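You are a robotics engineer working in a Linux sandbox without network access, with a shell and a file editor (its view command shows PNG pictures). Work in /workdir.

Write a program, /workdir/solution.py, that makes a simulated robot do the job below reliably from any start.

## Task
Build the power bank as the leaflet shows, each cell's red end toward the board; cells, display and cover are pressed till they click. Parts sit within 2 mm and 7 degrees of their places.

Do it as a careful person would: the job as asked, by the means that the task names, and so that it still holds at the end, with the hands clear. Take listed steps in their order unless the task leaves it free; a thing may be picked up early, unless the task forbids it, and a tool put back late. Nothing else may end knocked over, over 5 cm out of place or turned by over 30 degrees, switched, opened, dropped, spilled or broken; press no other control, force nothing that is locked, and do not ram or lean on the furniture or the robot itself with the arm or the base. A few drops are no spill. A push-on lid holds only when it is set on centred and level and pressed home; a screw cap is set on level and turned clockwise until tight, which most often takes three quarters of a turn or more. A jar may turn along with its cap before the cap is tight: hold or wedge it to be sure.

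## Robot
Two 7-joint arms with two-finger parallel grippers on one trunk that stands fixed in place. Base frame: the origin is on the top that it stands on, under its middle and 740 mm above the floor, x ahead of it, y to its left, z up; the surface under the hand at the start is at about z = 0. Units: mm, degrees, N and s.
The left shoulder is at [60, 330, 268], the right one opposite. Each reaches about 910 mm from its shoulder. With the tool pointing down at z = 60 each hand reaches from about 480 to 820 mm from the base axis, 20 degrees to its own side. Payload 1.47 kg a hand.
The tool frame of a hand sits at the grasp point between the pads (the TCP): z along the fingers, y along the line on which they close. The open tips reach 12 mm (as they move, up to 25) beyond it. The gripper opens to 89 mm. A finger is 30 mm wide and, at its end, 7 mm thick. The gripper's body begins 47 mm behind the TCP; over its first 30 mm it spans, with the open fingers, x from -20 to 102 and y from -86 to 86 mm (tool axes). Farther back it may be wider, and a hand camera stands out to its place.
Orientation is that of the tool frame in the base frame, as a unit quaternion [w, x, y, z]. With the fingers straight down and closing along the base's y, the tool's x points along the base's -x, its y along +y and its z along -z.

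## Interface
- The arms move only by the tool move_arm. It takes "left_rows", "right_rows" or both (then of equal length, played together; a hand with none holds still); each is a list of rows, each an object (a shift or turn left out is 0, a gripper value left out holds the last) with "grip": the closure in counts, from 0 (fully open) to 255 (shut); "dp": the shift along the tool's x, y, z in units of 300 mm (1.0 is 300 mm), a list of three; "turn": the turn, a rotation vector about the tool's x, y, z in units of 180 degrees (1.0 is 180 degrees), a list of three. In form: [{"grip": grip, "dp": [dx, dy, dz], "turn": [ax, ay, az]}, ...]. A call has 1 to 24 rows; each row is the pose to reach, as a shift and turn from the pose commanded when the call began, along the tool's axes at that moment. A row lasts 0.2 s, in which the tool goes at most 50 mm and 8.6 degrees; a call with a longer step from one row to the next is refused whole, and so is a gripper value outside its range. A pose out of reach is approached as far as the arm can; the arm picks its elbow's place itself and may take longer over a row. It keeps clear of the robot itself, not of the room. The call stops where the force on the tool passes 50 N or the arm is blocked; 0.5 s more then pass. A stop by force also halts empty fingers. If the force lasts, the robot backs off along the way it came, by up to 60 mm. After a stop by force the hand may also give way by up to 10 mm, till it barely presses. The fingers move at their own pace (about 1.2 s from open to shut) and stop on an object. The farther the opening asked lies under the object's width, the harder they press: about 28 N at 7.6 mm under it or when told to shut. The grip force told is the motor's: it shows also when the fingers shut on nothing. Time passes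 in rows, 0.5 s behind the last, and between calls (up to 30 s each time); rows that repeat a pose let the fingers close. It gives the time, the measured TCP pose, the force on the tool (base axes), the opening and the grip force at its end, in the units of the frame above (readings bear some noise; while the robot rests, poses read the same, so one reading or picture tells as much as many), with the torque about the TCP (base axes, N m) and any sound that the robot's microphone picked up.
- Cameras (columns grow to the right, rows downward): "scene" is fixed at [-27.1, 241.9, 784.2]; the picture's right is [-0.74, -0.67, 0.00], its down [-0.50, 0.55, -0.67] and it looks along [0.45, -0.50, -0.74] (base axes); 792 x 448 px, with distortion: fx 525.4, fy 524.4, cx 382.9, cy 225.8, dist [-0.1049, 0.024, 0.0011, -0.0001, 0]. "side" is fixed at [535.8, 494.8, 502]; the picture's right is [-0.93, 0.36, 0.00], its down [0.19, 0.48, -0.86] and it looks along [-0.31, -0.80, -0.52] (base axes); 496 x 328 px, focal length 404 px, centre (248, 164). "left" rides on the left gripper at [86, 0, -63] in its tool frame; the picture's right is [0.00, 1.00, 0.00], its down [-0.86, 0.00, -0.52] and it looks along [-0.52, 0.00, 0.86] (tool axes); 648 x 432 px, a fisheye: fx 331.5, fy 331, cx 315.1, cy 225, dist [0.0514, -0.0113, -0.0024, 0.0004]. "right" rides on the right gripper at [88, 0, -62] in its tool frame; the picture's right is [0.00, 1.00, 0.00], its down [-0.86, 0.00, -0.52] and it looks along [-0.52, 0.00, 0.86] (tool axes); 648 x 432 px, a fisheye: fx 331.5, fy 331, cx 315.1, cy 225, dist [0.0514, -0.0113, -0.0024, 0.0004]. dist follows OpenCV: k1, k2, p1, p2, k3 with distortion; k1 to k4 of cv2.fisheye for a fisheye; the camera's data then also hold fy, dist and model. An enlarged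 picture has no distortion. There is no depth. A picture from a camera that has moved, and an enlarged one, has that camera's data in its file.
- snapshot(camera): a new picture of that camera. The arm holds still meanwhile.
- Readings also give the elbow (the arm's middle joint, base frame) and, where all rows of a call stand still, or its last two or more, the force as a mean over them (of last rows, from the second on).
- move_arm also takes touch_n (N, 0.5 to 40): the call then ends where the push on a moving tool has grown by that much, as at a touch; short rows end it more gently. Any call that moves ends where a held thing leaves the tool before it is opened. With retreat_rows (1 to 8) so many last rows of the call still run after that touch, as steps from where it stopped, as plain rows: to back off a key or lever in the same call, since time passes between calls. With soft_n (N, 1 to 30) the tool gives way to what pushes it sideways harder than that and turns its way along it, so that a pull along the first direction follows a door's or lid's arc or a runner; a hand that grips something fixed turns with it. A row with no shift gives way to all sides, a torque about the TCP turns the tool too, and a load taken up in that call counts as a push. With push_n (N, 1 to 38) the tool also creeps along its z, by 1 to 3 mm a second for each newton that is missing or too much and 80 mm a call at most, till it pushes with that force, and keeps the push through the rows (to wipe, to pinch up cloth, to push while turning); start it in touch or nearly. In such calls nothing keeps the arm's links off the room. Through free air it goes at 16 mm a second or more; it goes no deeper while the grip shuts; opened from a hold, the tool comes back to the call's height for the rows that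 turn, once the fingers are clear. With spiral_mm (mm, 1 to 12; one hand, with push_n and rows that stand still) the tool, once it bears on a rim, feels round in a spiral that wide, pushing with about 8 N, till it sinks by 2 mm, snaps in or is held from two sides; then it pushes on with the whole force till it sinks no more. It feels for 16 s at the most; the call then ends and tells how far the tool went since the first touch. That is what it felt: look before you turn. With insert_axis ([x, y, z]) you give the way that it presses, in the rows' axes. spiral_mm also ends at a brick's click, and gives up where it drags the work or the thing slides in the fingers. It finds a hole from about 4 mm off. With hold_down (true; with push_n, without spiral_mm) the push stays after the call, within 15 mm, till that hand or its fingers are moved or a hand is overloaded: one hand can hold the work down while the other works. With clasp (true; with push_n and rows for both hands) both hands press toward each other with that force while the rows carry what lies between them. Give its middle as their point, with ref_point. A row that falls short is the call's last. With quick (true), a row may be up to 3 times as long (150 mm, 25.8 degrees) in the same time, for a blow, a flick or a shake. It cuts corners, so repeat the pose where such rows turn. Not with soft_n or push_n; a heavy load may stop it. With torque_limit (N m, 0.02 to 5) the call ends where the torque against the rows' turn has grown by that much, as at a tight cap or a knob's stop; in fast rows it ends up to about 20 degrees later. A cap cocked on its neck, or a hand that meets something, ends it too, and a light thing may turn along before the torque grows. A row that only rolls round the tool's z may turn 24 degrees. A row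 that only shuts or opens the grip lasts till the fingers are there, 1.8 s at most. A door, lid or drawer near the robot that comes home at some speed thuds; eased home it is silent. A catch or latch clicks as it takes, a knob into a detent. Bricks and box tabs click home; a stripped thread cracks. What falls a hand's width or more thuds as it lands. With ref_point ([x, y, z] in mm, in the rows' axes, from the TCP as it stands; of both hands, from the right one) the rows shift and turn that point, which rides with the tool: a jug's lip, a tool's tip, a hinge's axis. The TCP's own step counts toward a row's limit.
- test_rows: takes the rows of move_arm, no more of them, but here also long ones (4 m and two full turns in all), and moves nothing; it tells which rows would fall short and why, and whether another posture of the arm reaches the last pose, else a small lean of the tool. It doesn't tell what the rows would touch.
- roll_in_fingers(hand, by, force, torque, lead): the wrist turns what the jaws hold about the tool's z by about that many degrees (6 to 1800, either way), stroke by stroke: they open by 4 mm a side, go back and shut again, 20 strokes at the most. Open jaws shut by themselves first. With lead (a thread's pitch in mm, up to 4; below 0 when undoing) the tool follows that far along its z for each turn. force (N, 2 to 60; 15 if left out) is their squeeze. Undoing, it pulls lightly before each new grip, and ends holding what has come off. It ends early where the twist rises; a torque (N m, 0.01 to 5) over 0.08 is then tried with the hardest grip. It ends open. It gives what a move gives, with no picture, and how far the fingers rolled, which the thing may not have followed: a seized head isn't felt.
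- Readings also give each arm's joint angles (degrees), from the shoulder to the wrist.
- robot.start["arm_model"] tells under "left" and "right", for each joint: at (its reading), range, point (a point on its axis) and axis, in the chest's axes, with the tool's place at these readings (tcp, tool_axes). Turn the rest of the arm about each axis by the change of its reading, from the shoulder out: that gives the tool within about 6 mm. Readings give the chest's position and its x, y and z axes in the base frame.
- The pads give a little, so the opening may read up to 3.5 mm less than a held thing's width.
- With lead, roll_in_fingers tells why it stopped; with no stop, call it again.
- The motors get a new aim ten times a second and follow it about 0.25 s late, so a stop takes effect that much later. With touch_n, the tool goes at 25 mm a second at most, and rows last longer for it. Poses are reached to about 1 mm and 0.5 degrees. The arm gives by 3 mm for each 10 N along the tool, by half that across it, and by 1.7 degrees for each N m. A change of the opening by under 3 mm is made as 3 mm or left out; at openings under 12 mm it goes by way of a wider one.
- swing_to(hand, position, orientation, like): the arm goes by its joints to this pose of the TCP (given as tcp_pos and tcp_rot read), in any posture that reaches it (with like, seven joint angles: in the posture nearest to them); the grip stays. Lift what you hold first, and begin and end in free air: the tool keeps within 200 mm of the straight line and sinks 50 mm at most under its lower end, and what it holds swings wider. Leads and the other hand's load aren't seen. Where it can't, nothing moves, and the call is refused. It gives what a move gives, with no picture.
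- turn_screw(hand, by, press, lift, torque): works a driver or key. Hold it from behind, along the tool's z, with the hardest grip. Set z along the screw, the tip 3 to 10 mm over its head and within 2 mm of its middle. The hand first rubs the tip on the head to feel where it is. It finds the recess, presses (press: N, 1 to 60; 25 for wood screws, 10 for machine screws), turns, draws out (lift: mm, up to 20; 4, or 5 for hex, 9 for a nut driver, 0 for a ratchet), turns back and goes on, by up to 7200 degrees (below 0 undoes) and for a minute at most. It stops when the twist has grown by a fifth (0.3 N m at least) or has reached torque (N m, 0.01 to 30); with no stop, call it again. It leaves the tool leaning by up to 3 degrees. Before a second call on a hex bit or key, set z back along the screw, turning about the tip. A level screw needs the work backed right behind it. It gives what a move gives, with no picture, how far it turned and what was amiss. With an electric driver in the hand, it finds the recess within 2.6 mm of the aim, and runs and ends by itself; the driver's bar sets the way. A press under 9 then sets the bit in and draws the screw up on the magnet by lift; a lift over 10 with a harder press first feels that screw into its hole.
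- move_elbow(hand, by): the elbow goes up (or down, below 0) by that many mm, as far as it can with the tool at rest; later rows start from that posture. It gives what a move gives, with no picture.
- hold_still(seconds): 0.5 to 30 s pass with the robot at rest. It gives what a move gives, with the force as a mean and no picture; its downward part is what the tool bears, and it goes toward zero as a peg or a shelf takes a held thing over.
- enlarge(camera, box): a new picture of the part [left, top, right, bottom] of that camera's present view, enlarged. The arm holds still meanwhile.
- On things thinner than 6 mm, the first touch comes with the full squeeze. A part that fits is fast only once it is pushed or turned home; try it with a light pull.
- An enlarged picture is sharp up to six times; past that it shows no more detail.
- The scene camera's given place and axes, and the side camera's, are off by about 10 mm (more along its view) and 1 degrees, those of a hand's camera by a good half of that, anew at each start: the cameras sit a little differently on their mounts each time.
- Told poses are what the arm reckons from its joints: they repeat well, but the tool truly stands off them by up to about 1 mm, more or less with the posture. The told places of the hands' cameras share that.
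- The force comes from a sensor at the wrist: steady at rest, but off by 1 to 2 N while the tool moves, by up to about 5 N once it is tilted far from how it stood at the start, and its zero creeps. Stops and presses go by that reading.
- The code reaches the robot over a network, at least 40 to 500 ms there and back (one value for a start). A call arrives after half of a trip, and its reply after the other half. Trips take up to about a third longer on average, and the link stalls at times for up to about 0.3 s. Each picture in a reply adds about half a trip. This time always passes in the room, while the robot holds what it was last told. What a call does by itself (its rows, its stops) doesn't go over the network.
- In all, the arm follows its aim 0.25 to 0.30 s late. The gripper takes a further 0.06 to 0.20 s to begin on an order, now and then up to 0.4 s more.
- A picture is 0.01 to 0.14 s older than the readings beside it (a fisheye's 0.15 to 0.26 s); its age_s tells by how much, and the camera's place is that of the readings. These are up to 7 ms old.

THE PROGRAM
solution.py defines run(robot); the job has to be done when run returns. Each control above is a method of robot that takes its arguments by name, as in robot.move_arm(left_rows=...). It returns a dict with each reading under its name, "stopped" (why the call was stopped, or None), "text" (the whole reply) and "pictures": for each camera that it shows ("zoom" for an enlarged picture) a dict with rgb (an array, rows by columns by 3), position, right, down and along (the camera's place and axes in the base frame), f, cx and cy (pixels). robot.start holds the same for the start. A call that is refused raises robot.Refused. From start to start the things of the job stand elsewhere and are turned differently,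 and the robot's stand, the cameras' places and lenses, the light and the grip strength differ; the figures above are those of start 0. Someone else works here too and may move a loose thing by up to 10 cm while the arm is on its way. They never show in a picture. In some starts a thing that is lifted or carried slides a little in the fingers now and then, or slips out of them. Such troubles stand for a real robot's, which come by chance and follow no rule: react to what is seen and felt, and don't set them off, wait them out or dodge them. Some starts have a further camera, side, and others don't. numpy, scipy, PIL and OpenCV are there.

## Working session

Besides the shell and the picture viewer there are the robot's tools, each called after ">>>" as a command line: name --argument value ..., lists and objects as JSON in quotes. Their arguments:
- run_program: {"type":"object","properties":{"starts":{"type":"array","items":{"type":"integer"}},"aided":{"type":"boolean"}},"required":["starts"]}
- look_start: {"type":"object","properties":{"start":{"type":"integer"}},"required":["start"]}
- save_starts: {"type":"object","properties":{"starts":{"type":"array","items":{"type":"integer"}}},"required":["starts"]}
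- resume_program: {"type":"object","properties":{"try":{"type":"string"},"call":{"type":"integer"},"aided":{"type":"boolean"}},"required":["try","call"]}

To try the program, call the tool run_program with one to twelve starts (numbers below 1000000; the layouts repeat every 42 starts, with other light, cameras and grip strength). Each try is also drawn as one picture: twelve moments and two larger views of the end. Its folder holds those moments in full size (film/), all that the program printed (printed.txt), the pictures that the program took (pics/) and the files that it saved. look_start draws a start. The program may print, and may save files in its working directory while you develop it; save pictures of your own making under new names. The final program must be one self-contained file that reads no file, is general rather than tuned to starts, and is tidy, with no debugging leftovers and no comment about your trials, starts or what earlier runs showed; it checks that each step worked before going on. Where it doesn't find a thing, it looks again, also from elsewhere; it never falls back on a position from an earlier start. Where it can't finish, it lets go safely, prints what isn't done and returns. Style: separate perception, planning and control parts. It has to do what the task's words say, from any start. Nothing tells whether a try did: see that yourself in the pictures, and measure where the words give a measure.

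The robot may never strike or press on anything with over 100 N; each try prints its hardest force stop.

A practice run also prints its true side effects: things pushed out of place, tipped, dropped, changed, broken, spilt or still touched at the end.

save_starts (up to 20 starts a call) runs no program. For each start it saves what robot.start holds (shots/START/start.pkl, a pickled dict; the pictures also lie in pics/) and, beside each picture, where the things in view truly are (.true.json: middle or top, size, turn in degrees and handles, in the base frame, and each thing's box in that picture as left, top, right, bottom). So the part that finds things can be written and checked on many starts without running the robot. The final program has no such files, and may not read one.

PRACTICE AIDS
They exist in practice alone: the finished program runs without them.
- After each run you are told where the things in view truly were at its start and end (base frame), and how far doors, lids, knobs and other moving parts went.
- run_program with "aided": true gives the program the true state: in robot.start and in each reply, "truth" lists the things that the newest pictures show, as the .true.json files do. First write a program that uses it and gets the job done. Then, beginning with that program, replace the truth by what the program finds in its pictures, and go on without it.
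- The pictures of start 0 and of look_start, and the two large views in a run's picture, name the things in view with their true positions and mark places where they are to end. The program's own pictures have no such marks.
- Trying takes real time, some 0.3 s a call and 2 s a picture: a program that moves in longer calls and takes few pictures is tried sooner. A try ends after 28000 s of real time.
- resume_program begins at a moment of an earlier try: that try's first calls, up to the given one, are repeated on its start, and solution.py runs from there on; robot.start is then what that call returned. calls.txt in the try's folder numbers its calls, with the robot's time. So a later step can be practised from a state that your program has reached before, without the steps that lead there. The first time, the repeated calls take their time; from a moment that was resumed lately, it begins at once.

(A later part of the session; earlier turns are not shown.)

>>> run_program --starts '[9,46,48,49,50,52]' --aided true

```text
start 9: the program ran to its end; ended at 692 s after 657 calls; force stops 0; side effects: none; picture: runs/038_start9/film.png
truly, at the start (base frame, mm): power bank case middle [262.0, -138.0, 10.0], turned -90.0 degrees; charger board middle [285.0, 35.0, 14.0], turned -84.0 degrees; purple cell middle [165.0, -72.0, 9.0], turned 159.0 degrees; purple cell middle [265.0, -421.0, 9.0], turned -166.0 degrees; purple cell middle [71.0, -202.0, 9.0], turned -46.0 degrees; purple cell middle [159.0, -157.0, 9.0], turned 130.0 degrees; charge display middle [359.0, 43.0, 14.0], turned -84.0 degrees; power bank cover middle [377.0, -137.0, 10.0], turned 104.0 degrees; power bank leaflet middle [542.0, -93.0, 133.0], turned -90.0 degrees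; cell mat middle [299.0, -323.0, 4.0], turned -90.0 degrees; small parts mat middle [319.0, 39.0, 5.0], turned -84.0 degrees; black work mat middle [304.0, -138.0, 2.0], turned -90.0 degrees; scrap tray middle [299.0, 213.0, 11.0], turned -90.0 degrees
truly, at the end (base frame, mm): power bank case middle [262.0, -138.0, 10.0], turned -90.0 degrees; charger board middle [262.0, -66.0, 14.0], turned -90.0 degrees; purple cell middle [165.0, -72.0, 9.0], turned 159.0 degrees; purple cell middle [265.0, -421.0, 9.0], turned -166.0 degrees; purple cell middle [71.0, -202.0, 9.0], turned -46.0 degrees; purple cell middle [159.0, -157.0, 9.0], turned 130.0 degrees; charge display middle [307.0, -17.0, 12.0], turned -95.0 degrees; power bank cover middle [377.0, -137.0, 10.0], turned 104.0 degrees; small parts mat middle [319.0, 39.0, 5.0], turned -84.0 degrees; black work mat middle [304.0, -138.0, 2.0], turned -90.0 degrees; power bank leaflet middle [542.0, -93.0, 133.0], turned -90.0 degrees; scrap tray middle [299.0, 213.0, 11.0], turned -90.0 degrees; cell mat middle [299.0, -323.0, 4.0], turned -90.0 degrees; orange phone leaflet middle [533.0, 398.0, 133.0], turned -90.0 degrees; phone cover middle [269.0, 398.0, 29.0], turned -90.0 degrees
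board: the board slipped out of the fingers
board: the board slipped out of the fingers
board: the board slipped out of the fingers
display: the display slipped out of the fingers
display: the display is not seen where it was
display: the display slipped out of the fingers
display: there is no way to take the display
display: there is no way to take the display
display: a find does not bear a closer look
display: there is no way to turn the display
display: there is no way to turn the display
display: there is no way to turn the display
display: there is no way to turn the display
display: there is no way to turn the display
Not built in: display, cell, cell, cell, cell, cover
calls 657 pictures 424 cpu 285

start 46: the program ran to its end; ended at 651 s after 490 calls; force stops 0; side effects: none; picture: runs/038_start46/film.png
truly, at the start (base frame, mm): power bank case middle [313.0, -127.0, 10.0], turned -94.0 degrees; charger board middle [349.0, 44.0, 14.0], turned -87.0 degrees; purple cell middle [323.0, -261.0, 9.0], turned 172.0 degrees; purple cell middle [191.0, -84.0, 9.0], turned 13.0 degrees; purple cell middle [203.0, -156.0, 9.0], turned 85.0 degrees; purple cell middle [457.0, -117.0, 9.0], turned -101.0 degrees; charge display middle [423.0, 48.0, 14.0], turned -87.0 degrees; power bank cover middle [405.0, -132.0, 10.0], turned -94.0 degrees; power bank leaflet middle [595.0, -139.0, 133.0], turned -93.0 degrees; small parts mat middle [383.0, 46.0, 5.0], turned -87.0 degrees; cell mat middle [349.0, -323.0, 4.0], turned -90.0 degrees; black work mat middle [355.0, -129.0, 2.0], turned -94.0 degrees; scrap tray middle [349.0, 213.0, 11.0], turned -90.0 degrees
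truly, at the end (base frame, mm): power bank case middle [316.0, -124.0, 9.0], turned -94.0 degrees; charger board middle [320.0, -52.0, 14.0], turned -93.0 degrees; purple cell middle [302.0, -173.0, 14.0], turned -94.0 degrees; purple cell middle [324.0, -174.0, 14.0], turned -92.0 degrees; purple cell middle [306.0, -102.0, 14.0], turned -93.0 degrees; purple cell middle [328.0, -103.0, 14.0], turned -94.0 degrees; charge display middle [320.0, -57.0, 19.0], turned -94.0 degrees; power bank cover middle [316.0, -124.0, 20.0], turned -94.0 degrees; black work mat middle [356.0, -129.0, 2.0], turned -94.0 degrees; small parts mat middle [383.0, 46.0, 5.0], turned -87.0 degrees; power bank leaflet middle [595.0, -139.0, 133.0], turned -93.0 degrees; scrap tray middle [349.0, 213.0, 11.0], turned -90.0 degrees; cell mat middle [349.0, -323.0, 4.0], turned -90.0 degrees; phone cover middle [319.0, 398.0, 29.0], turned -90.0 degrees; orange phone leaflet middle [583.0, 398.0, 133.0], turned -90.0 degrees; blue battery middle [379.0, 590.0, 14.0], turned -90.0 degrees
board: the board slipped out of the fingers
board: the board slipped out of the fingers
board: the board slipped out of the fingers
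display: the display slipped out of the fingers
display: the display slipped out of the fingers
display: the display slipped out of the fingers
display: the display lay on a wrong face and was tipped over
cell: the cell slipped out of the fingers
cover: the cover slipped out of the fingers
The power bank is built.
calls 490 pictures 177 cpu 96

start 48: the program ran to its end; ended at 1221 s after 835 calls; force stops 0; side effects: none; picture: runs/038_start48/film.png
truly, at the start (base frame, mm): power bank case middle [268.0, -147.0, 8.0], turned 1.0 degrees; charger board middle [296.0, 87.0, 14.0], turned -98.0 degrees; purple cell middle [234.0, -251.0, 9.0], turned -149.0 degrees; purple cell middle [382.0, -443.0, 9.0], turned 32.0 degrees; purple cell middle [552.0, -369.0, 9.0], turned -24.0 degrees; purple cell middle [238.0, -54.0, 9.0], turned -177.0 degrees; charge display middle [369.0, 77.0, 14.0], turned -98.0 degrees; power bank cover middle [408.0, -132.0, 10.0], turned -81.0 degrees; cell mat middle [399.0, -323.0, 4.0], turned -90.0 degrees; power bank leaflet middle [631.0, -62.0, 133.0], turned -86.0 degrees; black work mat middle [413.0, -152.0, 2.0], turned -90.0 degrees; small parts mat middle [330.0, 82.0, 5.0], turned -98.0 degrees; scrap tray middle [399.0, 213.0, 11.0], turned -90.0 degrees
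truly, at the end (base frame, mm): power bank case middle [268.0, -147.0, 8.0], turned 1.0 degrees; charger board middle [196.0, -149.0, 11.0], turned 1.0 degrees; purple cell middle [234.0, -251.0, 9.0], turned -149.0 degrees; purple cell middle [382.0, -443.0, 9.0], turned 32.0 degrees; purple cell middle [552.0, -369.0, 9.0], turned -24.0 degrees; purple cell middle [237.0, -49.0, 9.0], turned -177.0 degrees; charge display middle [241.0, -90.0, 6.0], turned 69.0 degrees; power bank cover middle [408.0, -132.0, 10.0], turned -81.0 degrees; black work mat middle [413.0, -152.0, 2.0], turned -90.0 degrees; small parts mat middle [330.0, 82.0, 5.0], turned -98.0 degrees; power bank leaflet middle [631.0, -62.0, 133.0], turned -86.0 degrees; scrap tray middle [399.0, 213.0, 11.0], turned -90.0 degrees; cell mat middle [399.0, -323.0, 4.0], turned -90.0 degrees; phone cover middle [369.0, 398.0, 29.0], turned -90.0 degrees; blue battery middle [429.0, 590.0, 14.0], turned -90.0 degrees; green parts mat middle [389.0, 590.0, 5.0], turned -90.0 degrees
board: the board slipped out of the fingers
board: the board slipped out of the fingers
board: the board slipped out of the fingers
display: the display slipped out of the fingers
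display: the display slipped out of the fingers
display: the display lay on a wrong face and was tipped over
display: the display lay on a wrong face and was tipped over
display: the display is not seen where it was
display: the display slipped out of the fingers
display: the display lies on a wrong face
display: the display lies on a wrong face
display: the display lies on a wrong face
display: the display lies on a wrong face
display: the display lies on a wrong face
display: the display slipped out of the fingers
display: the display lies on a wrong face
display: the display lies on a wrong face
display: the display lies on a wrong face
display: the display lies on a wrong face
display: the display slipped out of the fingers
display: the display lies on a wrong face
display: the display lies on a wrong face
display: the display lies on a wrong face
display: the display lies on a wrong face
display: the display lies on a wrong face
display: the display lies on a wrong face
Not built in: display, cell, cell, cell, cell, cover
calls 835 pictures 340 cpu 173

start 49: the program ran to its end; ended at 620 s after 505 calls; force stops 0; side effects: none; picture: runs/038_start49/film.png
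truly, at the start (base frame, mm): power bank case middle [325.0, -150.0, 10.0], turned -89.0 degrees; charger board middle [249.0, 72.0, 14.0], turned -116.0 degrees; purple cell middle [233.0, -421.0, 9.0], turned -168.0 degrees; purple cell middle [109.0, -225.0, 9.0], turned 32.0 degrees; purple cell middle [430.0, -270.0, 12.0], turned -50.0 degrees; purple cell middle [197.0, -90.0, 9.0], turned 156.0 degrees; charge display middle [316.0, 40.0, 14.0], turned -116.0 degrees; power bank cover middle [417.0, -148.0, 10.0], turned -89.0 degrees; power bank leaflet middle [578.0, -109.0, 133.0], turned -90.0 degrees; black work mat middle [367.0, -149.0, 2.0], turned -89.0 degrees; cell mat middle [349.0, -323.0, 4.0], turned -90.0 degrees; small parts mat middle [280.0, 58.0, 5.0], turned -116.0 degrees; scrap tray middle [349.0, 213.0, 11.0], turned -90.0 degrees
truly, at the end (base frame, mm): power bank case middle [327.0, -149.0, 9.0], turned -89.0 degrees; charger board middle [326.0, -78.0, 14.0], turned -89.0 degrees; purple cell middle [339.0, -199.0, 14.0], turned -90.0 degrees; purple cell middle [317.0, -199.0, 14.0], turned -88.0 degrees; purple cell middle [338.0, -128.0, 14.0], turned -89.0 degrees; purple cell middle [316.0, -128.0, 14.0], turned -89.0 degrees; charge display middle [326.0, -82.0, 19.0], turned -89.0 degrees; power bank cover middle [327.0, -149.0, 20.0], turned -89.0 degrees; black work mat middle [368.0, -149.0, 2.0], turned -89.0 degrees; small parts mat middle [276.0, 59.0, 5.0], turned -116.0 degrees; power bank leaflet middle [578.0, -109.0, 133.0], turned -90.0 degrees; scrap tray middle [349.0, 213.0, 11.0], turned -90.0 degrees; cell mat middle [349.0, -323.0, 4.0], turned -90.0 degrees; phone cover middle [319.0, 398.0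, 29.0], turned -90.0 degrees; orange phone leaflet middle [583.0, 398.0, 133.0], turned -90.0 degrees; blue battery middle [379.0, 590.0, 14.0], turned -90.0 degrees
board: the board slipped out of the fingers
board: the board slipped out of the fingers
board: the board slipped out of the fingers
display: the display slipped out of the fingers
display: there is no way to turn the display
display: the display slipped out of the fingers
display: the display slipped out of the fingers
cell: the cell slipped out of the fingers
cover: the cover slipped out of the fingers
The power bank is built.
calls 505 pictures 188 cpu 104

start 50: the program ran to its end; ended at 956 s after 831 calls; force stops 0; side effects: none; picture: runs/038_start50/film.png
truly, at the start (base frame, mm): power bank case middle [277.0, -181.0, 8.0], turned 62.0 degrees; charger board middle [407.0, 68.0, 14.0], turned -87.0 degrees; purple cell middle [378.0, -416.0, 9.0], turned -160.0 degrees; purple cell middle [532.0, -221.0, 9.0], turned 93.0 degrees; purple cell middle [237.0, -341.0, 9.0], turned -102.0 degrees; purple cell middle [413.0, -155.0, 12.0], turned 60.0 degrees; charge display middle [481.0, 71.0, 14.0], turned -87.0 degrees; power bank cover middle [411.0, -43.0, 9.0], turned 3.0 degrees; black work mat middle [404.0, -138.0, 2.0], turned -90.0 degrees; small parts mat middle [441.0, 69.0, 5.0], turned -87.0 degrees; power bank leaflet middle [647.0, -174.0, 133.0], turned -92.0 degrees; cell mat middle [399.0, -323.0, 4.0], turned -90.0 degrees; scrap tray middle [399.0, 213.0, 11.0], turned -90.0 degrees
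truly, at the end (base frame, mm): power bank case middle [277.0, -182.0, 8.0], turned 62.0 degrees; charger board middle [243.0, -245.0, 11.0], turned 61.0 degrees; purple cell middle [378.0, -416.0, 9.0], turned -160.0 degrees; purple cell middle [532.0, -221.0, 9.0], turned 93.0 degrees; purple cell middle [237.0, -341.0, 9.0], turned -102.0 degrees; purple cell middle [413.0, -155.0, 12.0], turned 60.0 degrees; charge display middle [325.0, -121.0, 14.0], turned 62.0 degrees; power bank cover middle [411.0, -46.0, 10.0], turned 5.0 degrees; black work mat middle [404.0, -138.0, 2.0], turned -90.0 degrees; small parts mat middle [441.0, 69.0, 5.0], turned -87.0 degrees; scrap tray middle [399.0, 213.0, 11.0], turned -90.0 degrees; cell mat middle [399.0, -323.0, 4.0], turned -90.0 degrees; power bank leaflet middle [647.0, -174.0, 133.0], turned -92.0 degrees; phone cover middle [369.0, 398.0, 29.0], turned -90.0 degrees; blue battery middle [429.0, 590.0, 14.0], turned -90.0 degrees; green parts mat middle [389.0, 590.0, 5.0], turned -90.0 degrees
board: the board slipped out of the fingers
board: the board slipped out of the fingers
board: the board slipped out of the fingers
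board: the fingers have no room at the seat
board: the board does not go down into its seat
display: the display slipped out of the fingers
display: the display lay on a wrong face and was tipped over
display: there is no way to turn the display
display: the display is not seen where it was
display: the display is not seen where it was
display: the display slipped out of the fingers
display: the display lay on a wrong face and was tipped over
display: the display slipped out of the fingers
display: there is no way to take the display
display: there is no way to take the display
display: there is no way to take the display
display: there is no way to take the display
display: there is no way to take the display
Not built in: display, cell, cell, cell, cell, cover
calls 831 pictures 493 cpu 281

start 52: the program ran to its end; ended at 1007 s after 727 calls; force stops 0; side effects: none; picture: runs/038_start52/film.png
truly, at the start (base frame, mm): power bank case middle [259.0, -81.0, 8.0], turned 165.0 degrees; charger board middle [265.0, 36.0, 14.0], turned -81.0 degrees; purple cell middle [270.0, -429.0, 9.0], turned -43.0 degrees; purple cell middle [242.0, -213.0, 9.0], turned 140.0 degrees; purple cell middle [394.0, -63.0, 12.0], turned 79.0 degrees; purple cell middle [364.0, -421.0, 9.0], turned 150.0 degrees; charge display middle [338.0, 47.0, 14.0], turned -81.0 degrees; power bank cover middle [285.0, -293.0, 9.0], turned 173.0 degrees; cell mat middle [395.0, -313.0, 4.0], turned -91.0 degrees; power bank leaflet middle [628.0, -157.0, 133.0], turned -86.0 degrees; black work mat middle [402.0, -136.0, 2.0], turned -90.0 degrees; small parts mat middle [299.0, 41.0, 5.0], turned -81.0 degrees; scrap tray middle [399.0, 213.0, 11.0],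 turned -90.0 degrees
truly, at the end (base frame, mm): power bank case middle [242.0, -67.0, 8.0], turned 165.0 degrees; charger board middle [310.0, -86.0, 14.0], turned 165.0 degrees; purple cell middle [259.0, -83.0, 13.0], turned 165.0 degrees; purple cell middle [265.0, -61.0, 13.0], turned 164.0 degrees; purple cell middle [190.0, -64.0, 12.0], turned 164.0 degrees; purple cell middle [196.0, -42.0, 12.0], turned 164.0 degrees; charge display middle [306.0, -85.0, 19.0], turned 165.0 degrees; power bank cover middle [241.0, -67.0, 18.0], turned 164.0 degrees; small parts mat middle [299.0, 41.0, 5.0], turned -81.0 degrees; black work mat middle [403.0, -136.0, 2.0], turned -90.0 degrees; power bank leaflet middle [629.0, -156.0, 133.0], turned -87.0 degrees; cell mat middle [395.0, -313.0, 4.0], turned -91.0 degrees; scrap tray middle [399.0, 213.0, 11.0], turned -90.0 degrees; phone cover middle [369.0, 398.0, 29.0], turned -90.0 degrees; blue battery middle [429.0, 590.0, 14.0], turned -90.0 degrees; green parts mat middle [389.0, 590.0, 5.0], turned -90.0 degrees
board: the board slipped out of the fingers
board: the board slipped out of the fingers
board: the board slipped out of the fingers
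display: the display slipped out of the fingers
display: the display lay on a wrong face and was tipped over
display: the display is not seen where it was
display: the display lay on a wrong face and was tipped over
display: the display is not seen where it was
display: the display is not seen where it was
display: the display slipped out of the fingers
display: the display slipped out of the fingers
display: the case was in the way
cell: the cell slipped out of the fingers
cover: the cover slipped out of the fingers
The power bank is built.
calls 727 pictures 285 cpu 186
```

```bash
cd /workdir && python3 - <<'EOF'
from PIL import Image
im=Image.new('RGB',(1860,400))
for i,s in enumerate((9,48,50)):
    a=Image.open('runs/038_start%d/film.png'%s).convert('RGB'); im.paste(a.crop((660,600,1280,1000)),(620*i,0))
im.save('tmp/a.png')
EOF
grep -n "!!\|EXP\|^> plan\|^< plan" runs/038_start9/log.txt | sed -n '/display slipped/,$p' | cut -c1-120 | awk '!s[substr($0,index($0,":"))]++' | head -40
```

```text
719:!! display: the display slipped out of the fingers
789:> plan display(259.5 -204.7 11.9 | -4.7 25.3 -101.0)
790:< plan 0.1s None
793:< plan 0.6s cost 24 open 35.0 swing False (260.2 -214.9 43.3 | -175.6 14.6 82.1)
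805:!! display: the display is not seen where it was
1412:> plan display(358.4 43.2 10.0 | -0.0 -0.0 -87.6)
1413:< plan 0.5s cost 0 open 35.0 swing True (358.4 43.2 37.8 | -180.0 0.0 92.4)
1420:> plan display(358.4 43.4 10.0 | -0.0 -0.0 -87.6)
1421:< plan 0.1s cost 0 open 35.0 swing False (358.4 43.4 37.8 | -180.0 0.0 92.4)
1429:EXP drop display at row 4 of 6 (261.9 -71.6 37.8 | -0.0 0.2 -90.3)
2892:> plan display(57.3 -183.3 1.9 | 1.5 15.1 43.2)
2893:< plan 0.0s None
2900:!! display: there is no way to take the display
3582:> plan display(171.4 -166.6 1.8 | 0.1 -17.2 -139.6)
5309:!! display: a find does not bear a closer look
5452:> plan display(415.4 -201.8 4.3 | 0.2 -12.4 14.3)
5458:!! display: there is no way to turn the display
5466:> plan display(416.3 -203.1 4.2 | 0.8 -9.6 14.3)
5482:> plan display(414.6 -203.6 4.1 | -0.1 -9.1 14.4)
5516:!! Not built in: display, cell, cell, cell, cell, cover
```

View /workdir/tmp/a.png

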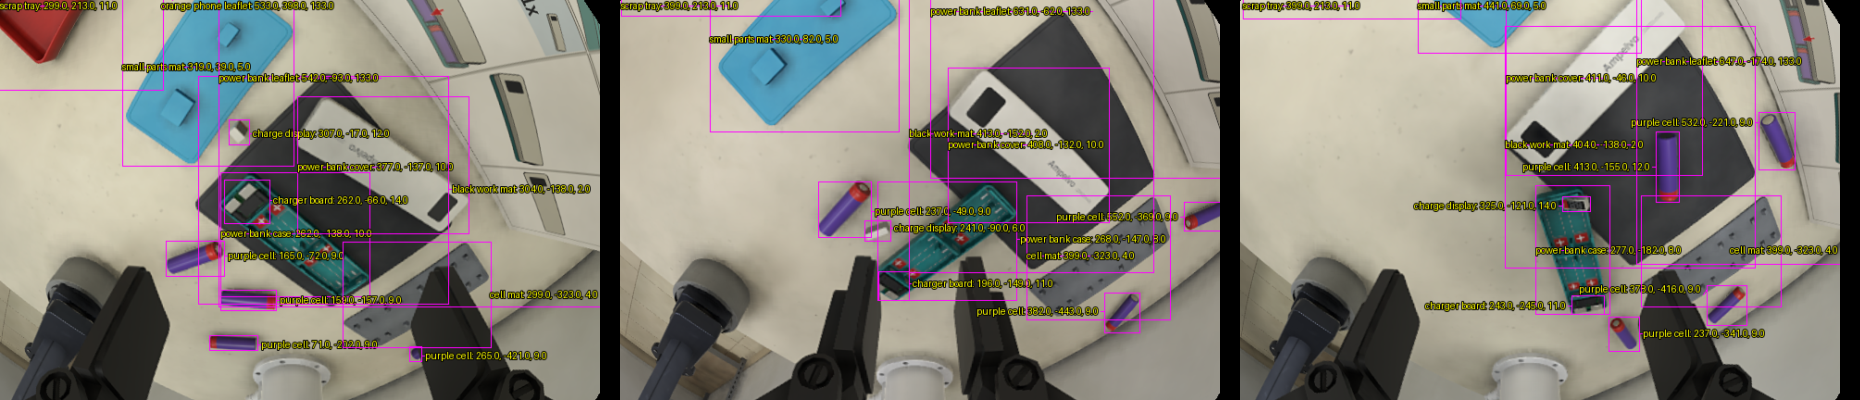

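```bash
cd /workdir && grep -n "!!\|EXP\|^> plan\|^< plan\|^> lay" runs/038_start48/log.txt | sed -n '/display slipped/,$p' | cut -c1-130 | head -75; echo; grep -n "!!\|EXP\|^> plan\|^< plan\|^> lay" runs/038_start50/log.txt | sed -n '/board slipped/,$p' | cut -c1-130 | awk '!s[substr($0,index($0,":"))]++' | tail -75
```

```text
637:!! display: the display slipped out of the fingers
700:> plan display(314.8 9.3 -0.6 | 0.0 -0.0 -74.2)
701:< plan 0.3s cost 6 open 35.0 swing False (315.0 8.5 29.5 | 180.0 -10.0 105.8)
706:> plan display(314.9 9.7 0.1 | 0.0 -0.0 -74.0)
707:< plan 0.2s cost 6 open 35.0 swing False (315.1 9.0 30.2 | 180.0 -10.0 106.0)
715:EXP drop display at row 5 of 12 (253.8 -77.3 33.4 | 0.5 -2.3 -32.9)
716:!! display: the display slipped out of the fingers
733:> plan display(306.2 -33.8 0.0 | -0.0 -0.0 78.3)
734:< plan 0.9s cost 31 open 35.0 swing False (303.9 -45.0 29.7 | 180.0 -50.0 78.3)
741:> plan display(307.0 -33.8 0.0 | -0.0 -0.0 78.4)
742:< plan 0.3s cost 31 open 35.0 swing False (304.7 -45.0 29.7 | 180.0 -50.0 78.4)
755:!! display: the display lay on a wrong face and was tipped over
784:> plan display(319.6 -26.8 0.0 | -0.0 -0.0 79.7)
785:< plan 0.5s cost 30 open 35.0 swing False (317.9 -36.1 31.5 | 180.0 -50.0 79.7)
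793:> plan display(320.7 -26.8 0.0 | -0.0 -0.0 79.7)
794:< plan 0.2s cost 30 open 35.0 swing False (319.0 -36.1 31.5 | 180.0 -50.0 79.7)
807:!! display: the display lay on a wrong face and was tipped over
844:> plan display(415.4 -230.5 3.0 | 0.3 16.6 -88.9)
845:< plan 0.1s None
847:> plan display(415.4 -230.5 3.0 | 0.3 16.6 -88.9)
848:< plan 0.3s cost 6 open 35.0 swing False (415.4 -240.1 32.6 | 179.7 -26.6 91.2)
856:!! display: the display is not seen where it was
1791:> plan display(321.7 -25.0 -0.2 | 0.0 0.0 79.4)
1792:< plan 0.5s cost 6 open 35.0 swing True (321.9 -24.2 29.9 | -180.0 10.0 79.4)
1799:> plan display(322.0 -24.1 0.8 | 0.0 0.0 79.4)
1800:< plan 0.2s cost 6 open 35.0 swing False (322.2 -23.3 30.9 | -180.0 10.0 79.4)
1808:EXP drop display at row 7 of 13 (241.7 -107.3 34.3 | -0.2 -2.6 27.4)
1809:!! display: the display slipped out of the fingers
1840:> plan display(250.7 -108.1 0.0 | -0.0 0.0 77.6)
1841:< plan 0.1s None
1843:> plan display(250.7 -108.1 0.0 | -0.0 0.0 77.6)
1844:< plan 0.2s cost 18 open 35.0 swing False (251.4 -105.0 33.0 | 180.0 30.0 77.6)
1851:> plan display(250.2 -107.5 0.6 | -0.0 0.0 77.9)
1852:< plan 0.1s cost 24 open 35.0 swing False (251.2 -103.1 33.3 | 180.0 40.0 77.9)
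1857:> lay_down
1870:!! display: the display lies on a wrong face
1879:> plan display(240.3 -93.9 -0.5 | 0.1 -0.2 77.2)
1880:< plan 0.1s None
1882:> plan display(240.3 -93.9 -0.5 | 0.1 -0.2 77.2)
1883:< plan 0.2s cost 0 open 35.0 swing False (240.3 -94.0 28.3 | -179.9 -0.2 77.2)
1891:> plan display(240.5 -93.9 0.0 | 0.1 -0.2 77.0)
1892:< plan 0.2s cost 0 open 35.0 swing False (240.5 -94.0 28.9 | -179.9 -0.2 77.0)
1897:> lay_down
1910:!! display: the display lies on a wrong face
1919:> plan display(240.6 -88.5 0.0 | -0.2 0.2 76.7)
1920:< plan 0.1s None
1922:> plan display(240.6 -88.5 0.0 | -0.2 0.2 76.7)
1923:< plan 0.2s cost 0 open 35.0 swing False (240.5 -88.4 28.9 | 179.8 0.2 76.7)
1931:> plan display(240.5 -88.5 0.0 | -0.2 0.2 76.8)
1932:< plan 0.2s cost 0 open 35.0 swing False (240.5 -88.4 28.9 | 179.8 0.2 76.8)
1937:> lay_down
1950:!! display: the display lies on a wrong face
1959:> plan display(240.1 -88.6 0.1 | -0.3 0.3 76.7)
1960:< plan 0.2s None
1962:> plan display(240.1 -88.6 0.1 | -0.3 0.3 76.7)
1963:< plan 0.2s cost 0 open 35.0 swing False (240.0 -88.4 28.9 | 179.7 0.3 76.7)
1971:> plan display(240.4 -88.7 0.1 | -0.3 0.3 76.7)
1972:< plan 0.2s cost 0 open 35.0 swing False (240.3 -88.6 28.9 | 179.7 0.3 76.7)
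1977:> lay_down
1990:!! display: the display lies on a wrong face
2000:> plan display(240.9 -88.1 0.1 | -0.1 0.5 76.7)
2001:< plan 0.1s None
2003:> plan display(240.9 -88.1 0.1 | -0.1 0.5 76.7)
2004:< plan 0.3s cost 0 open 35.0 swing False (240.9 -87.8 28.9 | 179.9 0.5 76.7)
2012:> plan display(240.7 -88.0 0.1 | -0.1 0.5 76.7)
2013:< plan 0.2s cost 0 open 35.0 swing False (240.7 -87.8 28.9 | 179.9 0.5 76.7)
2018:> lay_down
2031:!! display: the display lies on a wrong face
2095:> plan display(241.0 -89.0 0.1 | -0.4 0.0 -103.9)
2096:< plan 0.1s None
2098:> plan display(241.0 -89.0 0.1 | -0.4 0.0 -103.9)
2099:< plan 0.2s cost 0 open 35.0 swing False (241.1 -89.0 28.9 | -179.6 -0.0 76.1)
2107:> plan display(240.6 -88.9 0.1 | -0.4 0.0 -104.2)
2108:< plan 0.1s cost 0 open 35.0 swing False (240.7 -89.0 28.9 | -179.6 -0.0 75.8)
2113:> lay_down

166:!! board: the board slipped out of the fingers
1216:> plan board(375.9 -57.5 18.5 | -0.1 3.9 -9.5)
1217:< plan 1.8s cost 6 open 47.0 swing True (374.5 -57.2 47.7 | -179.9 -13.9 170.5)
1227:> plan board(375.6 -57.5 18.1 | 0.0 -0.0 -9.2)
1228:< plan 0.5s cost 6 open 47.0 swing False (372.3 -57.0 47.2 | 180.0 -10.0 170.8)
1238:EXP drop board at row 15 of 43 (288.7 -235.9 35.2 | 2.7 -3.5 95.5)
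1256:> plan board(308.3 -227.2 3.1 | -6.2 2.7 113.4)
1257:< plan 0.1s None
1260:< plan 0.2s cost 18 open 47.0 swing False (307.3 -233.4 34.3 | -173.0 27.1 -63.2)
1276:> plan board(308.9 -227.0 3.2 | -6.0 3.3 113.7)
1277:< plan 0.1s cost 18 open 47.0 swing False (307.9 -232.9 34.5 | -173.3 26.5 -63.0)
1282:> lay_down
1288:EXP drop board at row 8 of 11 (340.3 -210.4 33.6 | 0.3 -0.1 113.0)
1309:> plan board(341.5 -198.8 3.3 | -0.9 1.3 113.2)
1310:< plan 0.5s cost 8 open 47.0 swing False (340.6 -197.7 32.3 | -179.1 -11.3 -67.0)
1318:> plan board(341.3 -198.9 2.8 | -0.9 1.3 113.5)
1319:< plan 0.2s cost 8 open 47.0 swing False (340.4 -197.9 31.8 | -179.1 -11.3 -66.7)
1360:!! board: the fingers have no room at the seat
1369:> plan board(340.2 -271.1 3.0 | -2.6 5.4 60.8)
1370:< plan 0.3s cost 8 open 47.0 swing False (340.7 -267.4 31.8 | -177.3 -15.4 -119.6)
1376:> plan board(340.0 -271.0 2.9 | -2.4 5.5 60.8)
1377:< plan 0.2s cost 8 open 47.0 swing False (340.6 -267.4 31.7 | -177.5 -15.4 -119.6)
1459:!! board: the board does not go down into its seat
1467:> plan board(339.3 -271.0 3.0 | -2.6 5.4 61.8)
1468:< plan 0.4s cost 8 open 47.0 swing False (339.8 -267.3 31.8 | -177.3 -15.4 -118.7)
1474:> plan board(339.2 -270.6 2.9 | -2.3 5.3 61.8)
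1475:< plan 0.3s cost 8 open 47.0 swing False (339.8 -267.1 31.8 | -177.6 -15.3 -118.6)
1519:> plan display(479.9 68.9 9.9 | -0.0 -0.0 -86.9)
1520:< plan 0.4s cost 6 open 35.0 swing False (480.0 68.1 40.0 | 180.0 10.0 -86.9)
1526:> plan display(480.6 70.1 10.6 | -0.0 -0.0 -87.2)
1527:< plan 0.2s cost 6 open 35.0 swing False (480.7 69.3 40.7 | 180.0 10.0 -87.2)
1535:EXP drop display at row 8 of 27 (416.9 -29.2 34.2 | 5.2 -8.1 -20.4)
1536:!! display: the display slipped out of the fingers
1570:> plan display(409.8 8.8 0.0 | 0.0 -0.0 -39.8)
1571:< plan 0.5s cost 30 open 35.0 swing True (402.6 14.8 31.5 | -180.0 -50.0 -39.8)
1583:> plan display(410.4 8.0 0.8 | 0.0 -0.0 -39.8)
1584:< plan 0.1s cost 30 open 35.0 swing False (403.2 14.0 32.3 | -180.0 -50.0 -39.8)
1603:!! display: the display lay on a wrong face and was tipped over
1650:> plan display(347.2 -73.1 1.5 | 0.0 0.0 -84.6)
1651:< plan 0.0s None
1656:!! display: there is no way to turn the display
1848:> plan display(349.4 -82.9 24.8 | -0.2 -1.8 -85.1)
1849:< plan 0.3s cost 30 open 35.0 swing False (348.6 -72.6 55.9 | 179.7 -51.8 -84.9)
1861:!! display: the display is not seen where it was
2160:> plan display(336.2 -86.4 26.6 | -10.1 -0.5 -79.2)
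2161:< plan 0.3s cost 30 open 35.0 swing False (339.8 -75.8 57.5 | 164.4 -49.5 -67.2)
2261:> plan display(325.3 3.5 0.7 | -0.0 -0.0 138.5)
2262:< plan 0.3s cost 6 open 35.0 swing False (324.7 4.0 30.8 | -180.0 -10.0 -41.5)
2269:> plan display(325.6 3.3 1.1 | -0.0 -0.0 138.6)
2270:< plan 0.2s cost 6 open 35.0 swing False (325.1 3.9 31.2 | -180.0 -10.0 -41.4)
2278:EXP drop display at row 3 of 13 (298.5 -77.7 34.1 | -0.4 -2.4 112.8)
2311:> plan display(287.1 -20.3 0.0 | 0.0 -0.0 -96.8)
2312:< plan 0.4s cost 30 open 35.0 swing False (288.2 -11.0 31.5 | -180.0 -50.0 -96.8)
2333:> plan display(288.2 -21.1 0.2 | 0.0 -0.0 -96.7)
2334:< plan 3.1s None
2336:< plan 1.0s cost 30 open 35.0 swing True (289.3 -11.7 31.7 | -180.0 -50.0 -96.7)
2350:> plan display(287.0 -20.5 -0.8 | 0.0 -0.0 -96.6)
2351:< plan 0.2s cost 30 open 35.0 swing False (288.1 -11.2 30.6 | -180.0 -50.0 -96.6)
2409:> plan display(280.0 -37.7 1.2 | 0.0 -0.0 75.6)
2410:< plan 6.8s cost 12 open 35.0 swing True (280.4 -35.8 32.7 | -180.0 20.0 75.6)
2420:> plan display(279.8 -37.0 1.6 | 0.0 0.0 75.7)
2421:< plan 0.2s cost 6 open 35.0 swing False (280.0 -36.3 31.7 | -180.0 10.0 75.7)
2429:EXP drop display at row 5 of 11 (313.8 -166.1 37.3 | 0.0 -8.5 67.0)
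3171:> plan display(244.7 -326.7 4.2 | 11.0 8.6 -16.8)
3179:!! display: there is no way to take the display
3199:> plan display(244.1 -326.6 0.0 | 0.0 0.0 -12.0)
4345:> plan display(326.3 -122.8 12.4 | -29.7 -0.8 62.4)
4364:> plan display(325.9 -123.2 12.1 | -29.6 -0.7 62.3)
4384:> plan display(326.1 -123.1 11.9 | -29.8 -0.7 62.3)
4394:!! Not built in: display, cell, cell, cell, cell, cover
```

```bash
cd /workdir && sed -n 800,860p runs/038_start48/log.txt | cut -c1-150 | awk '{k=$2 $3; if ($1=="fit") {if (c[$2]++<2) print} else print}'; echo; sed -n 860,1795p runs/038_start48/log.txt | cut -c1-130 | awk '{if ($1=="fit") {if (c[$2]++<1) print} else if ($1 !~ /^#/) print}' | head -70
```

```text
  fit p130 refit_held display span 0 q 0.99 n 76 (320.0 -26.6 17.1 | -0.2 -0.4 79.7) d [ 0.4  0.5 -4.9 -0.3 -0.1 -0. ]
  #306 move_arm 10 {}  [ 359.9 -280.1   69.1] w 24.0 F [0.5 0.5 0.3]   [ -1 -14  12 162   5  32 -73] 
  #307 move_arm 10 {}  [324.   -6.   61.3] w 24.0 F [0.7 0.3 0.6]   [ 20  19  35 125 -21  56 -11] 
  #308 move_arm 1 {}  [325.2  -7.1  59.4] w 24.0 F [0.7 0.7 0.6]    
  #309 move_arm 18 {'touch_n': 4.0}  [325.   -7.5  28.1] w 24.0 F [0.7 0.6 1.1]  stopped in row 18 (right hand): the force on the tool change [ 22  24
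  #310 move_arm 1 {} grip 173 [325.   -7.5  28.1] w 28.8 F [0.6 0.7 0.7]    
  #311 move_arm 6 {}  [326.9   5.3  71.1] w 28.8 F [0.3 0.5 0.5]    
!! display: the display lay on a wrong face and was tipped over
> review
  #312 move_arm 1 {} grip 0 [327.3   5.2  71.3] w 88.8 F [0.6 0.5 0.6]    
  #313 move_arm 5 {}  [328.3 -22.3 109.6] w 88.8 F [0.1 0.4 0. ]    
> sweep
  #314 hold_still 0 {}  [328.1 -22.1 109.6] w 88.8 F [0.4 0.5 0.1]    
  snapshot p131 (328.1 -22.1 109.6 | -180.0 -0.3 49.0)
  fit p132 examine display span 8 q 0.00 n 0 (410.0 -222.0 1.5 | 0.0 0.0 -90.0) d [0. 0. 0. 0. 0. 0.]
  fit p132 examine display span 8 q 0.00 n 0 (410.0 -222.0 1.5 | 0.0 0.0 -90.0) d [0. 0. 0. 0. 0. 0.]
< sweep 1.2s leaflet 0.73 (627.8 -57.3 0.0 | 0.0 0.0 -85.7)
< review 1.5s 
> plan display(415.4 -230.5 3.0 | 0.3 16.6 -88.9)
< plan 0.1s None
> shift display(415.4 -230.5 3.0 | 0.3 16.6 -88.9)
> plan display(415.4 -230.5 3.0 | 0.3 16.6 -88.9)
< plan 0.3s cost 6 open 35.0 swing False (415.4 -240.1 32.6 | 179.7 -26.6 91.2)
  #317 move_arm 1 {} grip 155 [328.2 -22.2 109.5] w 34.4 F [0.4 0.7 0.1]    
  #318 move_arm 9 {}  [ 414.6 -264.9   81. ] w 34.4 F [ 0.4  0.  -0.2]   [   4   -3   -6  149   41   43 -126] 
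  #319 hold_still 0 {}  [ 414.4 -264.7   81.1] w 34.4 F [ 0.4  0.4 -0.2]    
  fit p133 refit display span 3 q 0.00 n 76 (413.9 -227.0 3.0 | 0.0 0.0 -88.9) d [-3.5 -1.4  0.   0.   0.   0. ]
  fit p133 refit display span 3 q 0.00 n 104 (414.6 -227.2 4.0 | 0.3 16.6 -88.9) d [-3.5 -0.7  0.   0.   0.   0. ]
!! display: the display is not seen where it was
> review
  #321 move_arm 1 {} grip 0 [ 414.4 -264.7   81. ] w 88.3 F [ 0.3  0.4 -0.1]    
  #322 move_arm 9 {}  [ 416.5 -220.1  109.3] w 88.3 F [0.2 0.6 0.2]   [  1  -7  16 146   3  41 -70] 
> sweep

> sweep
  snapshot p134 (416.1 -219.8 109.4 | -179.9 0.2 85.4)
  fit p135 examine display span 8 q 0.28 n 114 (114.1 -293.2 1.9 | 0.0 0.0 32.1) d [0.5 0.6 0.4 0.  0.  2.1]
  fit p136 examine display span 8 q 0.17 n 127 (118.6 -313.1 4.2 | 0.0 -0.0 -5.3) d [-2.8 -3.6  2.7  0.  -0.   4.7]
  fit p137 examine display span 8 q 0.16 n 80 (198.4 -276.4 -0.4 | -0.0 -0.0 57.1) d [ 0.1 -0.5 -1.9 -0.  -0.  27.1]
  fit p138 examine display span 8 q 0.10 n 212 (364.5 -426.4 6.5 | -0.0 -0.0 120.5) d [ 1.2  1.6 -0.5 -0.  -0.  10.5]
  fit p139 examine display span 8 q 0.13 n 202 (359.3 -435.6 5.9 | -0.0 -0.0 157.7) d [-2.2  5.6 -1.1 -0.  -0.  -2.3]
  fit p140 examine display span 8 q 0.20 n 142 (357.7 -443.9 6.8 | -0.0 -0.0 -8.9) d [-0.3 -6.9 -0.2 -0.  -0.  -8.9]
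  fit p141 examine display span 8 q 0.35 n 86 (420.7 -147.7 19.2 | 0.0 0.0 99.5) d [ 1.5 -2.1  3.2 -0.   0.  19.5]
  fit p142 examine display span 8 q 0.35 n 86 (420.7 -147.7 19.2 | -0.0 -0.0 -80.5) d [-1.1  2.4  3.2  0.  -0.   9.5]
  fit p143 examine display span 8 q 0.34 n 86 (396.2 -159.3 16.0 | -0.0 0.0 9.4) d [ 2.   2.  -0.  -0.   0.  -0.6]
  fit p144 examine display span 8 q 0.11 n 207 (226.2 -163.7 8.5 | 0.0 0.0 -60.8) d [-0.7  0.4  1.5  0.   0.  -0.8]
  fit p145 examine display span 8 q 0.09 n 212 (224.4 -150.2 7.4 | 0.0 0.0 -119.8) d [-1.7 -7.6  0.4  0.   0.   0.2]
  fit p146 examine display span 8 q 0.09 n 212 (228.1 -145.7 8.6 | 0.0 0.0 -47.6) d [-1.  -4.2  1.6  0.   0.  12.4]
  fit p148 examine display span 8 q 0.12 n 212 (364.1 -428.1 5.6 | -0.0 -0.0 120.6) d [-3.7  1.6 -1.4 -0.  -0.  -9.4]
  fit p149 examine display span 8 q 0.18 n 161 (358.5 -437.6 3.4 | -0.0 -0.0 164.1) d [ -0.5   8.6  -3.6  -0.   -0.  -15.9]
  fit p150 examine display span 8 q 0.14 n 212 (367.7 -431.7 8.0 | 0.0 -0.0 75.5) d [ 2.3 -2.5  1.   0.  -0.  -4.5]
  fit p151 examine display span 8 q 0.36 n 86 (420.7 -147.7 19.2 | 0.0 0.0 99.5) d [ 2.4 -3.5  3.2 -0.   0.  29.5]
  fit p152 examine display span 8 q 0.29 n 86 (415.5 -154.5 16.8 | 0.0 0.0 9.5) d [ -3.4  -0.9   0.8   0.    0.  -10.5]
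  fit p153 examine display span 8 q 0.44 n 71 (411.0 -210.3 14.8 | -0.0 0.0 -80.5) d [-0.9 -1.7 -1.2 -0.   0.  -0.5]
  fit p154 examine display span 8 q 0.26 n 124 (354.6 -463.0 6.3 | 0.0 0.0 -61.1) d [  7.3   3.7  -0.7   0.    0.  -11.1]
  fit p155 examine display span 8 q 0.24 n 153 (346.8 -456.3 8.9 | -0.0 -0.0 -95.5) d [-6.4  0.5  1.9 -0.  -0.   4.5]
  fit p156 examine display span 8 q 0.13 n 126 (365.4 -459.8 9.2 | -0.0 -0.0 75.0) d [-14.5  -1.8  -6.8  -0.   -0.   -5. ]
< sweep 12.9s leaflet 0.73 (627.8 -57.3 0.0 | 0.0 0.0 -85.7)
  fit p157 refit cover span 3 q 1.00 n 144 (407.1 -131.1 3.4 | -0.0 -0.0 -80.5) d [ 0.7  1.   0.2 -0.  -0.  -0.1]
< review 13.5s 
> sweep
  snapshot p158 (300.5 -89.8 300.0 | 180.0 -0.1 45.0)
  fit p159 examine display span 8 q 0.18 n 127 (58.1 -268.2 2.0 | 0.0 0.0 -84.5) d [4.2 4.1 0.5 0.  0.  5.5]
  fit p160 examine display span 8 q 0.35 n 127 (42.1 -275.6 1.4 | 0.0 0.0 -72.4) d [  8.3  -4.7  -0.1   0.    0.  -12.4]
  fit p161 examine display span 8 q 0.18 n 127 (57.9 -267.8 2.4 | -0.0 -0.0 95.7) d [-3.4 -2.5  0.9 -0.  -0.  15.7]
  fit p162 examine display span 8 q 0.31 n 167 (524.5 -347.3 6.2 | 0.0 0.0 65.6) d [-3.3  4.2 -0.8  0.   0.   5.6]
  fit p163 examine display span 8 q 0.29 n 212 (360.4 -432.8 12.4 | 0.0 0.0 121.9) d [ 2.  -0.6  5.4 -0.   0.  11.9]
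  fit p164 examine display span 8 q 0.21 n 190 (521.7 -346.7 9.6 | 0.0 -0.0 -109.8) d [ 3.8  3.3  2.6  0.  -0.  -9.8]
< sweep 6.5s leaflet 0.73 (627.8 -57.3 0.0 | 0.0 0.0 -85.7)
> sweep
  snapshot p165 (367.4 -187.1 320.0 | -179.9 -45.1 24.9)
  fit p166 examine display span 8 q 0.11 n 114 (530.7 67.6 3.3 | 0.0 0.0 42.5) d [-3.7  3.8  1.8  0.   0.  -7.5]
  fit p167 examine display span 8 q 0.28 n 127 (536.6 74.4 -2.9 | 0.0 -0.0 4.3) d [ 0.6  0.4 -4.4  0.  -0.   4.3]
  fit p168 examine display span 8 q 0.47 n 79 (313.7 -120.7 2.4 | 0.0 -0.0 -88.4) d [ 0.7 -6.3  0.9  0.  -0.   1.6]
  fit p169 examine display span 8 q 0.43 n 128 (303.6 -21.9 -0.1 | -0.0 0.0 -100.7) d [-0.3 -1.6 -7.1 -0.   0.  -0.7]
  fit p170 examine display span 8 q 0.29 n 212 (346.2 161.1 11.0 | 0.0 -0.0 89.1) d [ 3.1  4.8  4.   0.  -0.  -0.9]
  fit p171 examine display span 8 q 0.23 n 119 (305.4 -20.6 4.2 | -0.0 -0.0 -115.4) d [ 4.8 -0.  -2.8  0.  -0.  34.6]
< sweep 4.9s leaflet 0.73 (627.8 -57.3 0.0 | 0.0 0.0 -85.7)
> sweep
  snapshot p172 (400.1 -329.1 299.9 | 180.0 -0.2 0.2)
  fit p173 examine display span 8 q 0.26 n 127 (396.8 97.7 4.0 | 0.0 -0.0 81.8) d [-7.   0.9  2.5  0.  -0.  11.8]
  fit p174 examine display span 8 q 0.26 n 127 (397.0 96.9 4.6 | -0.0 0.0 -98.2) d [ 9.1  1.   3.1 -0.   0.  -8.2]
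  fit p175 examine display span 8 q 0.24 n 127 (376.4 103.0 1.9 | -0.0 -0.0 -97.7) d [ 5.   0.4  0.4 -0.  -0.  -7.7]
  fit p176 examine display span 8 q 0.22 n 212 (350.0 153.6 4.4 | -0.0 0.0 -90.3) d [  3.5 -11.1  -2.6  -0.    0.   19.7]
  fit p177 examine display span 8 q 0.17 n 210 (254.2 -66.9 6.4 | -0.0 0.0 -86.8) d [-2.2 -8.7 -0.6 -0.   0.  -6.8]
  fit p178 examine display span 8 q 0.11 n 212 (345.7 161.8 8.9 | -0.0 0.0 167.2) d [ 8.1 -0.6  1.9 -0.   0.   7.2]
< sweep 4.3s leaflet 0.73 (627.8 -57.3 0.0 | 0.0 0.0 -85.7)
> sweep
  snapshot p179 (303.8 -39.0 320.3 | -179.6 -35.1 49.8)
  fit p180 examine display span 8 q 0.10 n 99 (530.2 62.5 2.7 | -0.0 0.0 -47.4) d [-2.2 -6.5  1.2 -0.   0.  -7.4]
  fit p181 examine display span 8 q 0.29 n 99 (542.1 -61.7 0.0 | -0.0 0.0 85.7) d [-4.8  2.4 -1.5 -0.   0.  15.7]
  fit p182 examine display span 8 q 0.31 n 99 (530.1 77.9 2.9 | 0.0 0.0 -85.8) d [  1.4  -2.5   1.4   0.   -0.  -15.8]
  fit p183 examine display span 8 q 0.28 n 166 (524.2 -347.8 6.3 | 0.0 -0.0 65.5) d [-3.9  4.2 -0.7  0.  -0.   5.5]
  fit p184 examine display span 8 q 0.27 n 75 (528.6 -360.2 -1.8 | 0.0 -0.0 -10.6) d [14.9 -7.1 -8.8  0.  -0.   9.4]
  fit p185 examine display span 8 q 0.20 n 163 (520.8 -349.5 5.8 | 0.0 -0.0 -90.1) d [  6.8   4.6  -1.2   0.   -0.  -10.1]
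< sweep 5.3s leaflet 0.73 (627.8 -57.3 0.0 | 0.0 0.0 -85.7)
> sweep
  snapshot p186 (399.7 -329.1 320.3 | -179.7 -40.2 -0.2)
  fit p187 examine display span 8 q 0.11 n 127 (533.5 113.0 -6.0 | -0.0 -0.0 -69.3) d [ -5.9   6.9  -7.5  -0.   -0.  -19.3]
  fit p188 examine display span 8 q 0.30 n 127 (537.9 86.1 -11.6 | -0.0 -0.0 4.4) d [  1.9  10.1 -13.1  -0.   -0.    4.4]
  fit p189 examine display span 8 q 0.36 n 127 (564.0 193.6 -8.4 | -0.0 0.0 -34.5) d [  6.8  10.6  -9.9  -0.    0.  -14.5]
  fit p190 examine display span 8 q 0.18 n 212 (347.3 154.1 5.6 | 0.0 -0.0 88.1) d [-2.9  3.1 -1.4  0.  -0.   8.1]
  fit p191 examine display span 8 q 0.24 n 212 (366.7 144.2 7.2 | 0.0 0.0 92.1) d [-8.5  5.7  0.2  0.   0.  -7.9]
  fit p192 examine display span 8 q 0.15 n 212 (349.2 153.2 6.4 | 0.0 0.0 -91.2) d [ 5.3 -9.1 -0.6  0.   0.  18.8]
```

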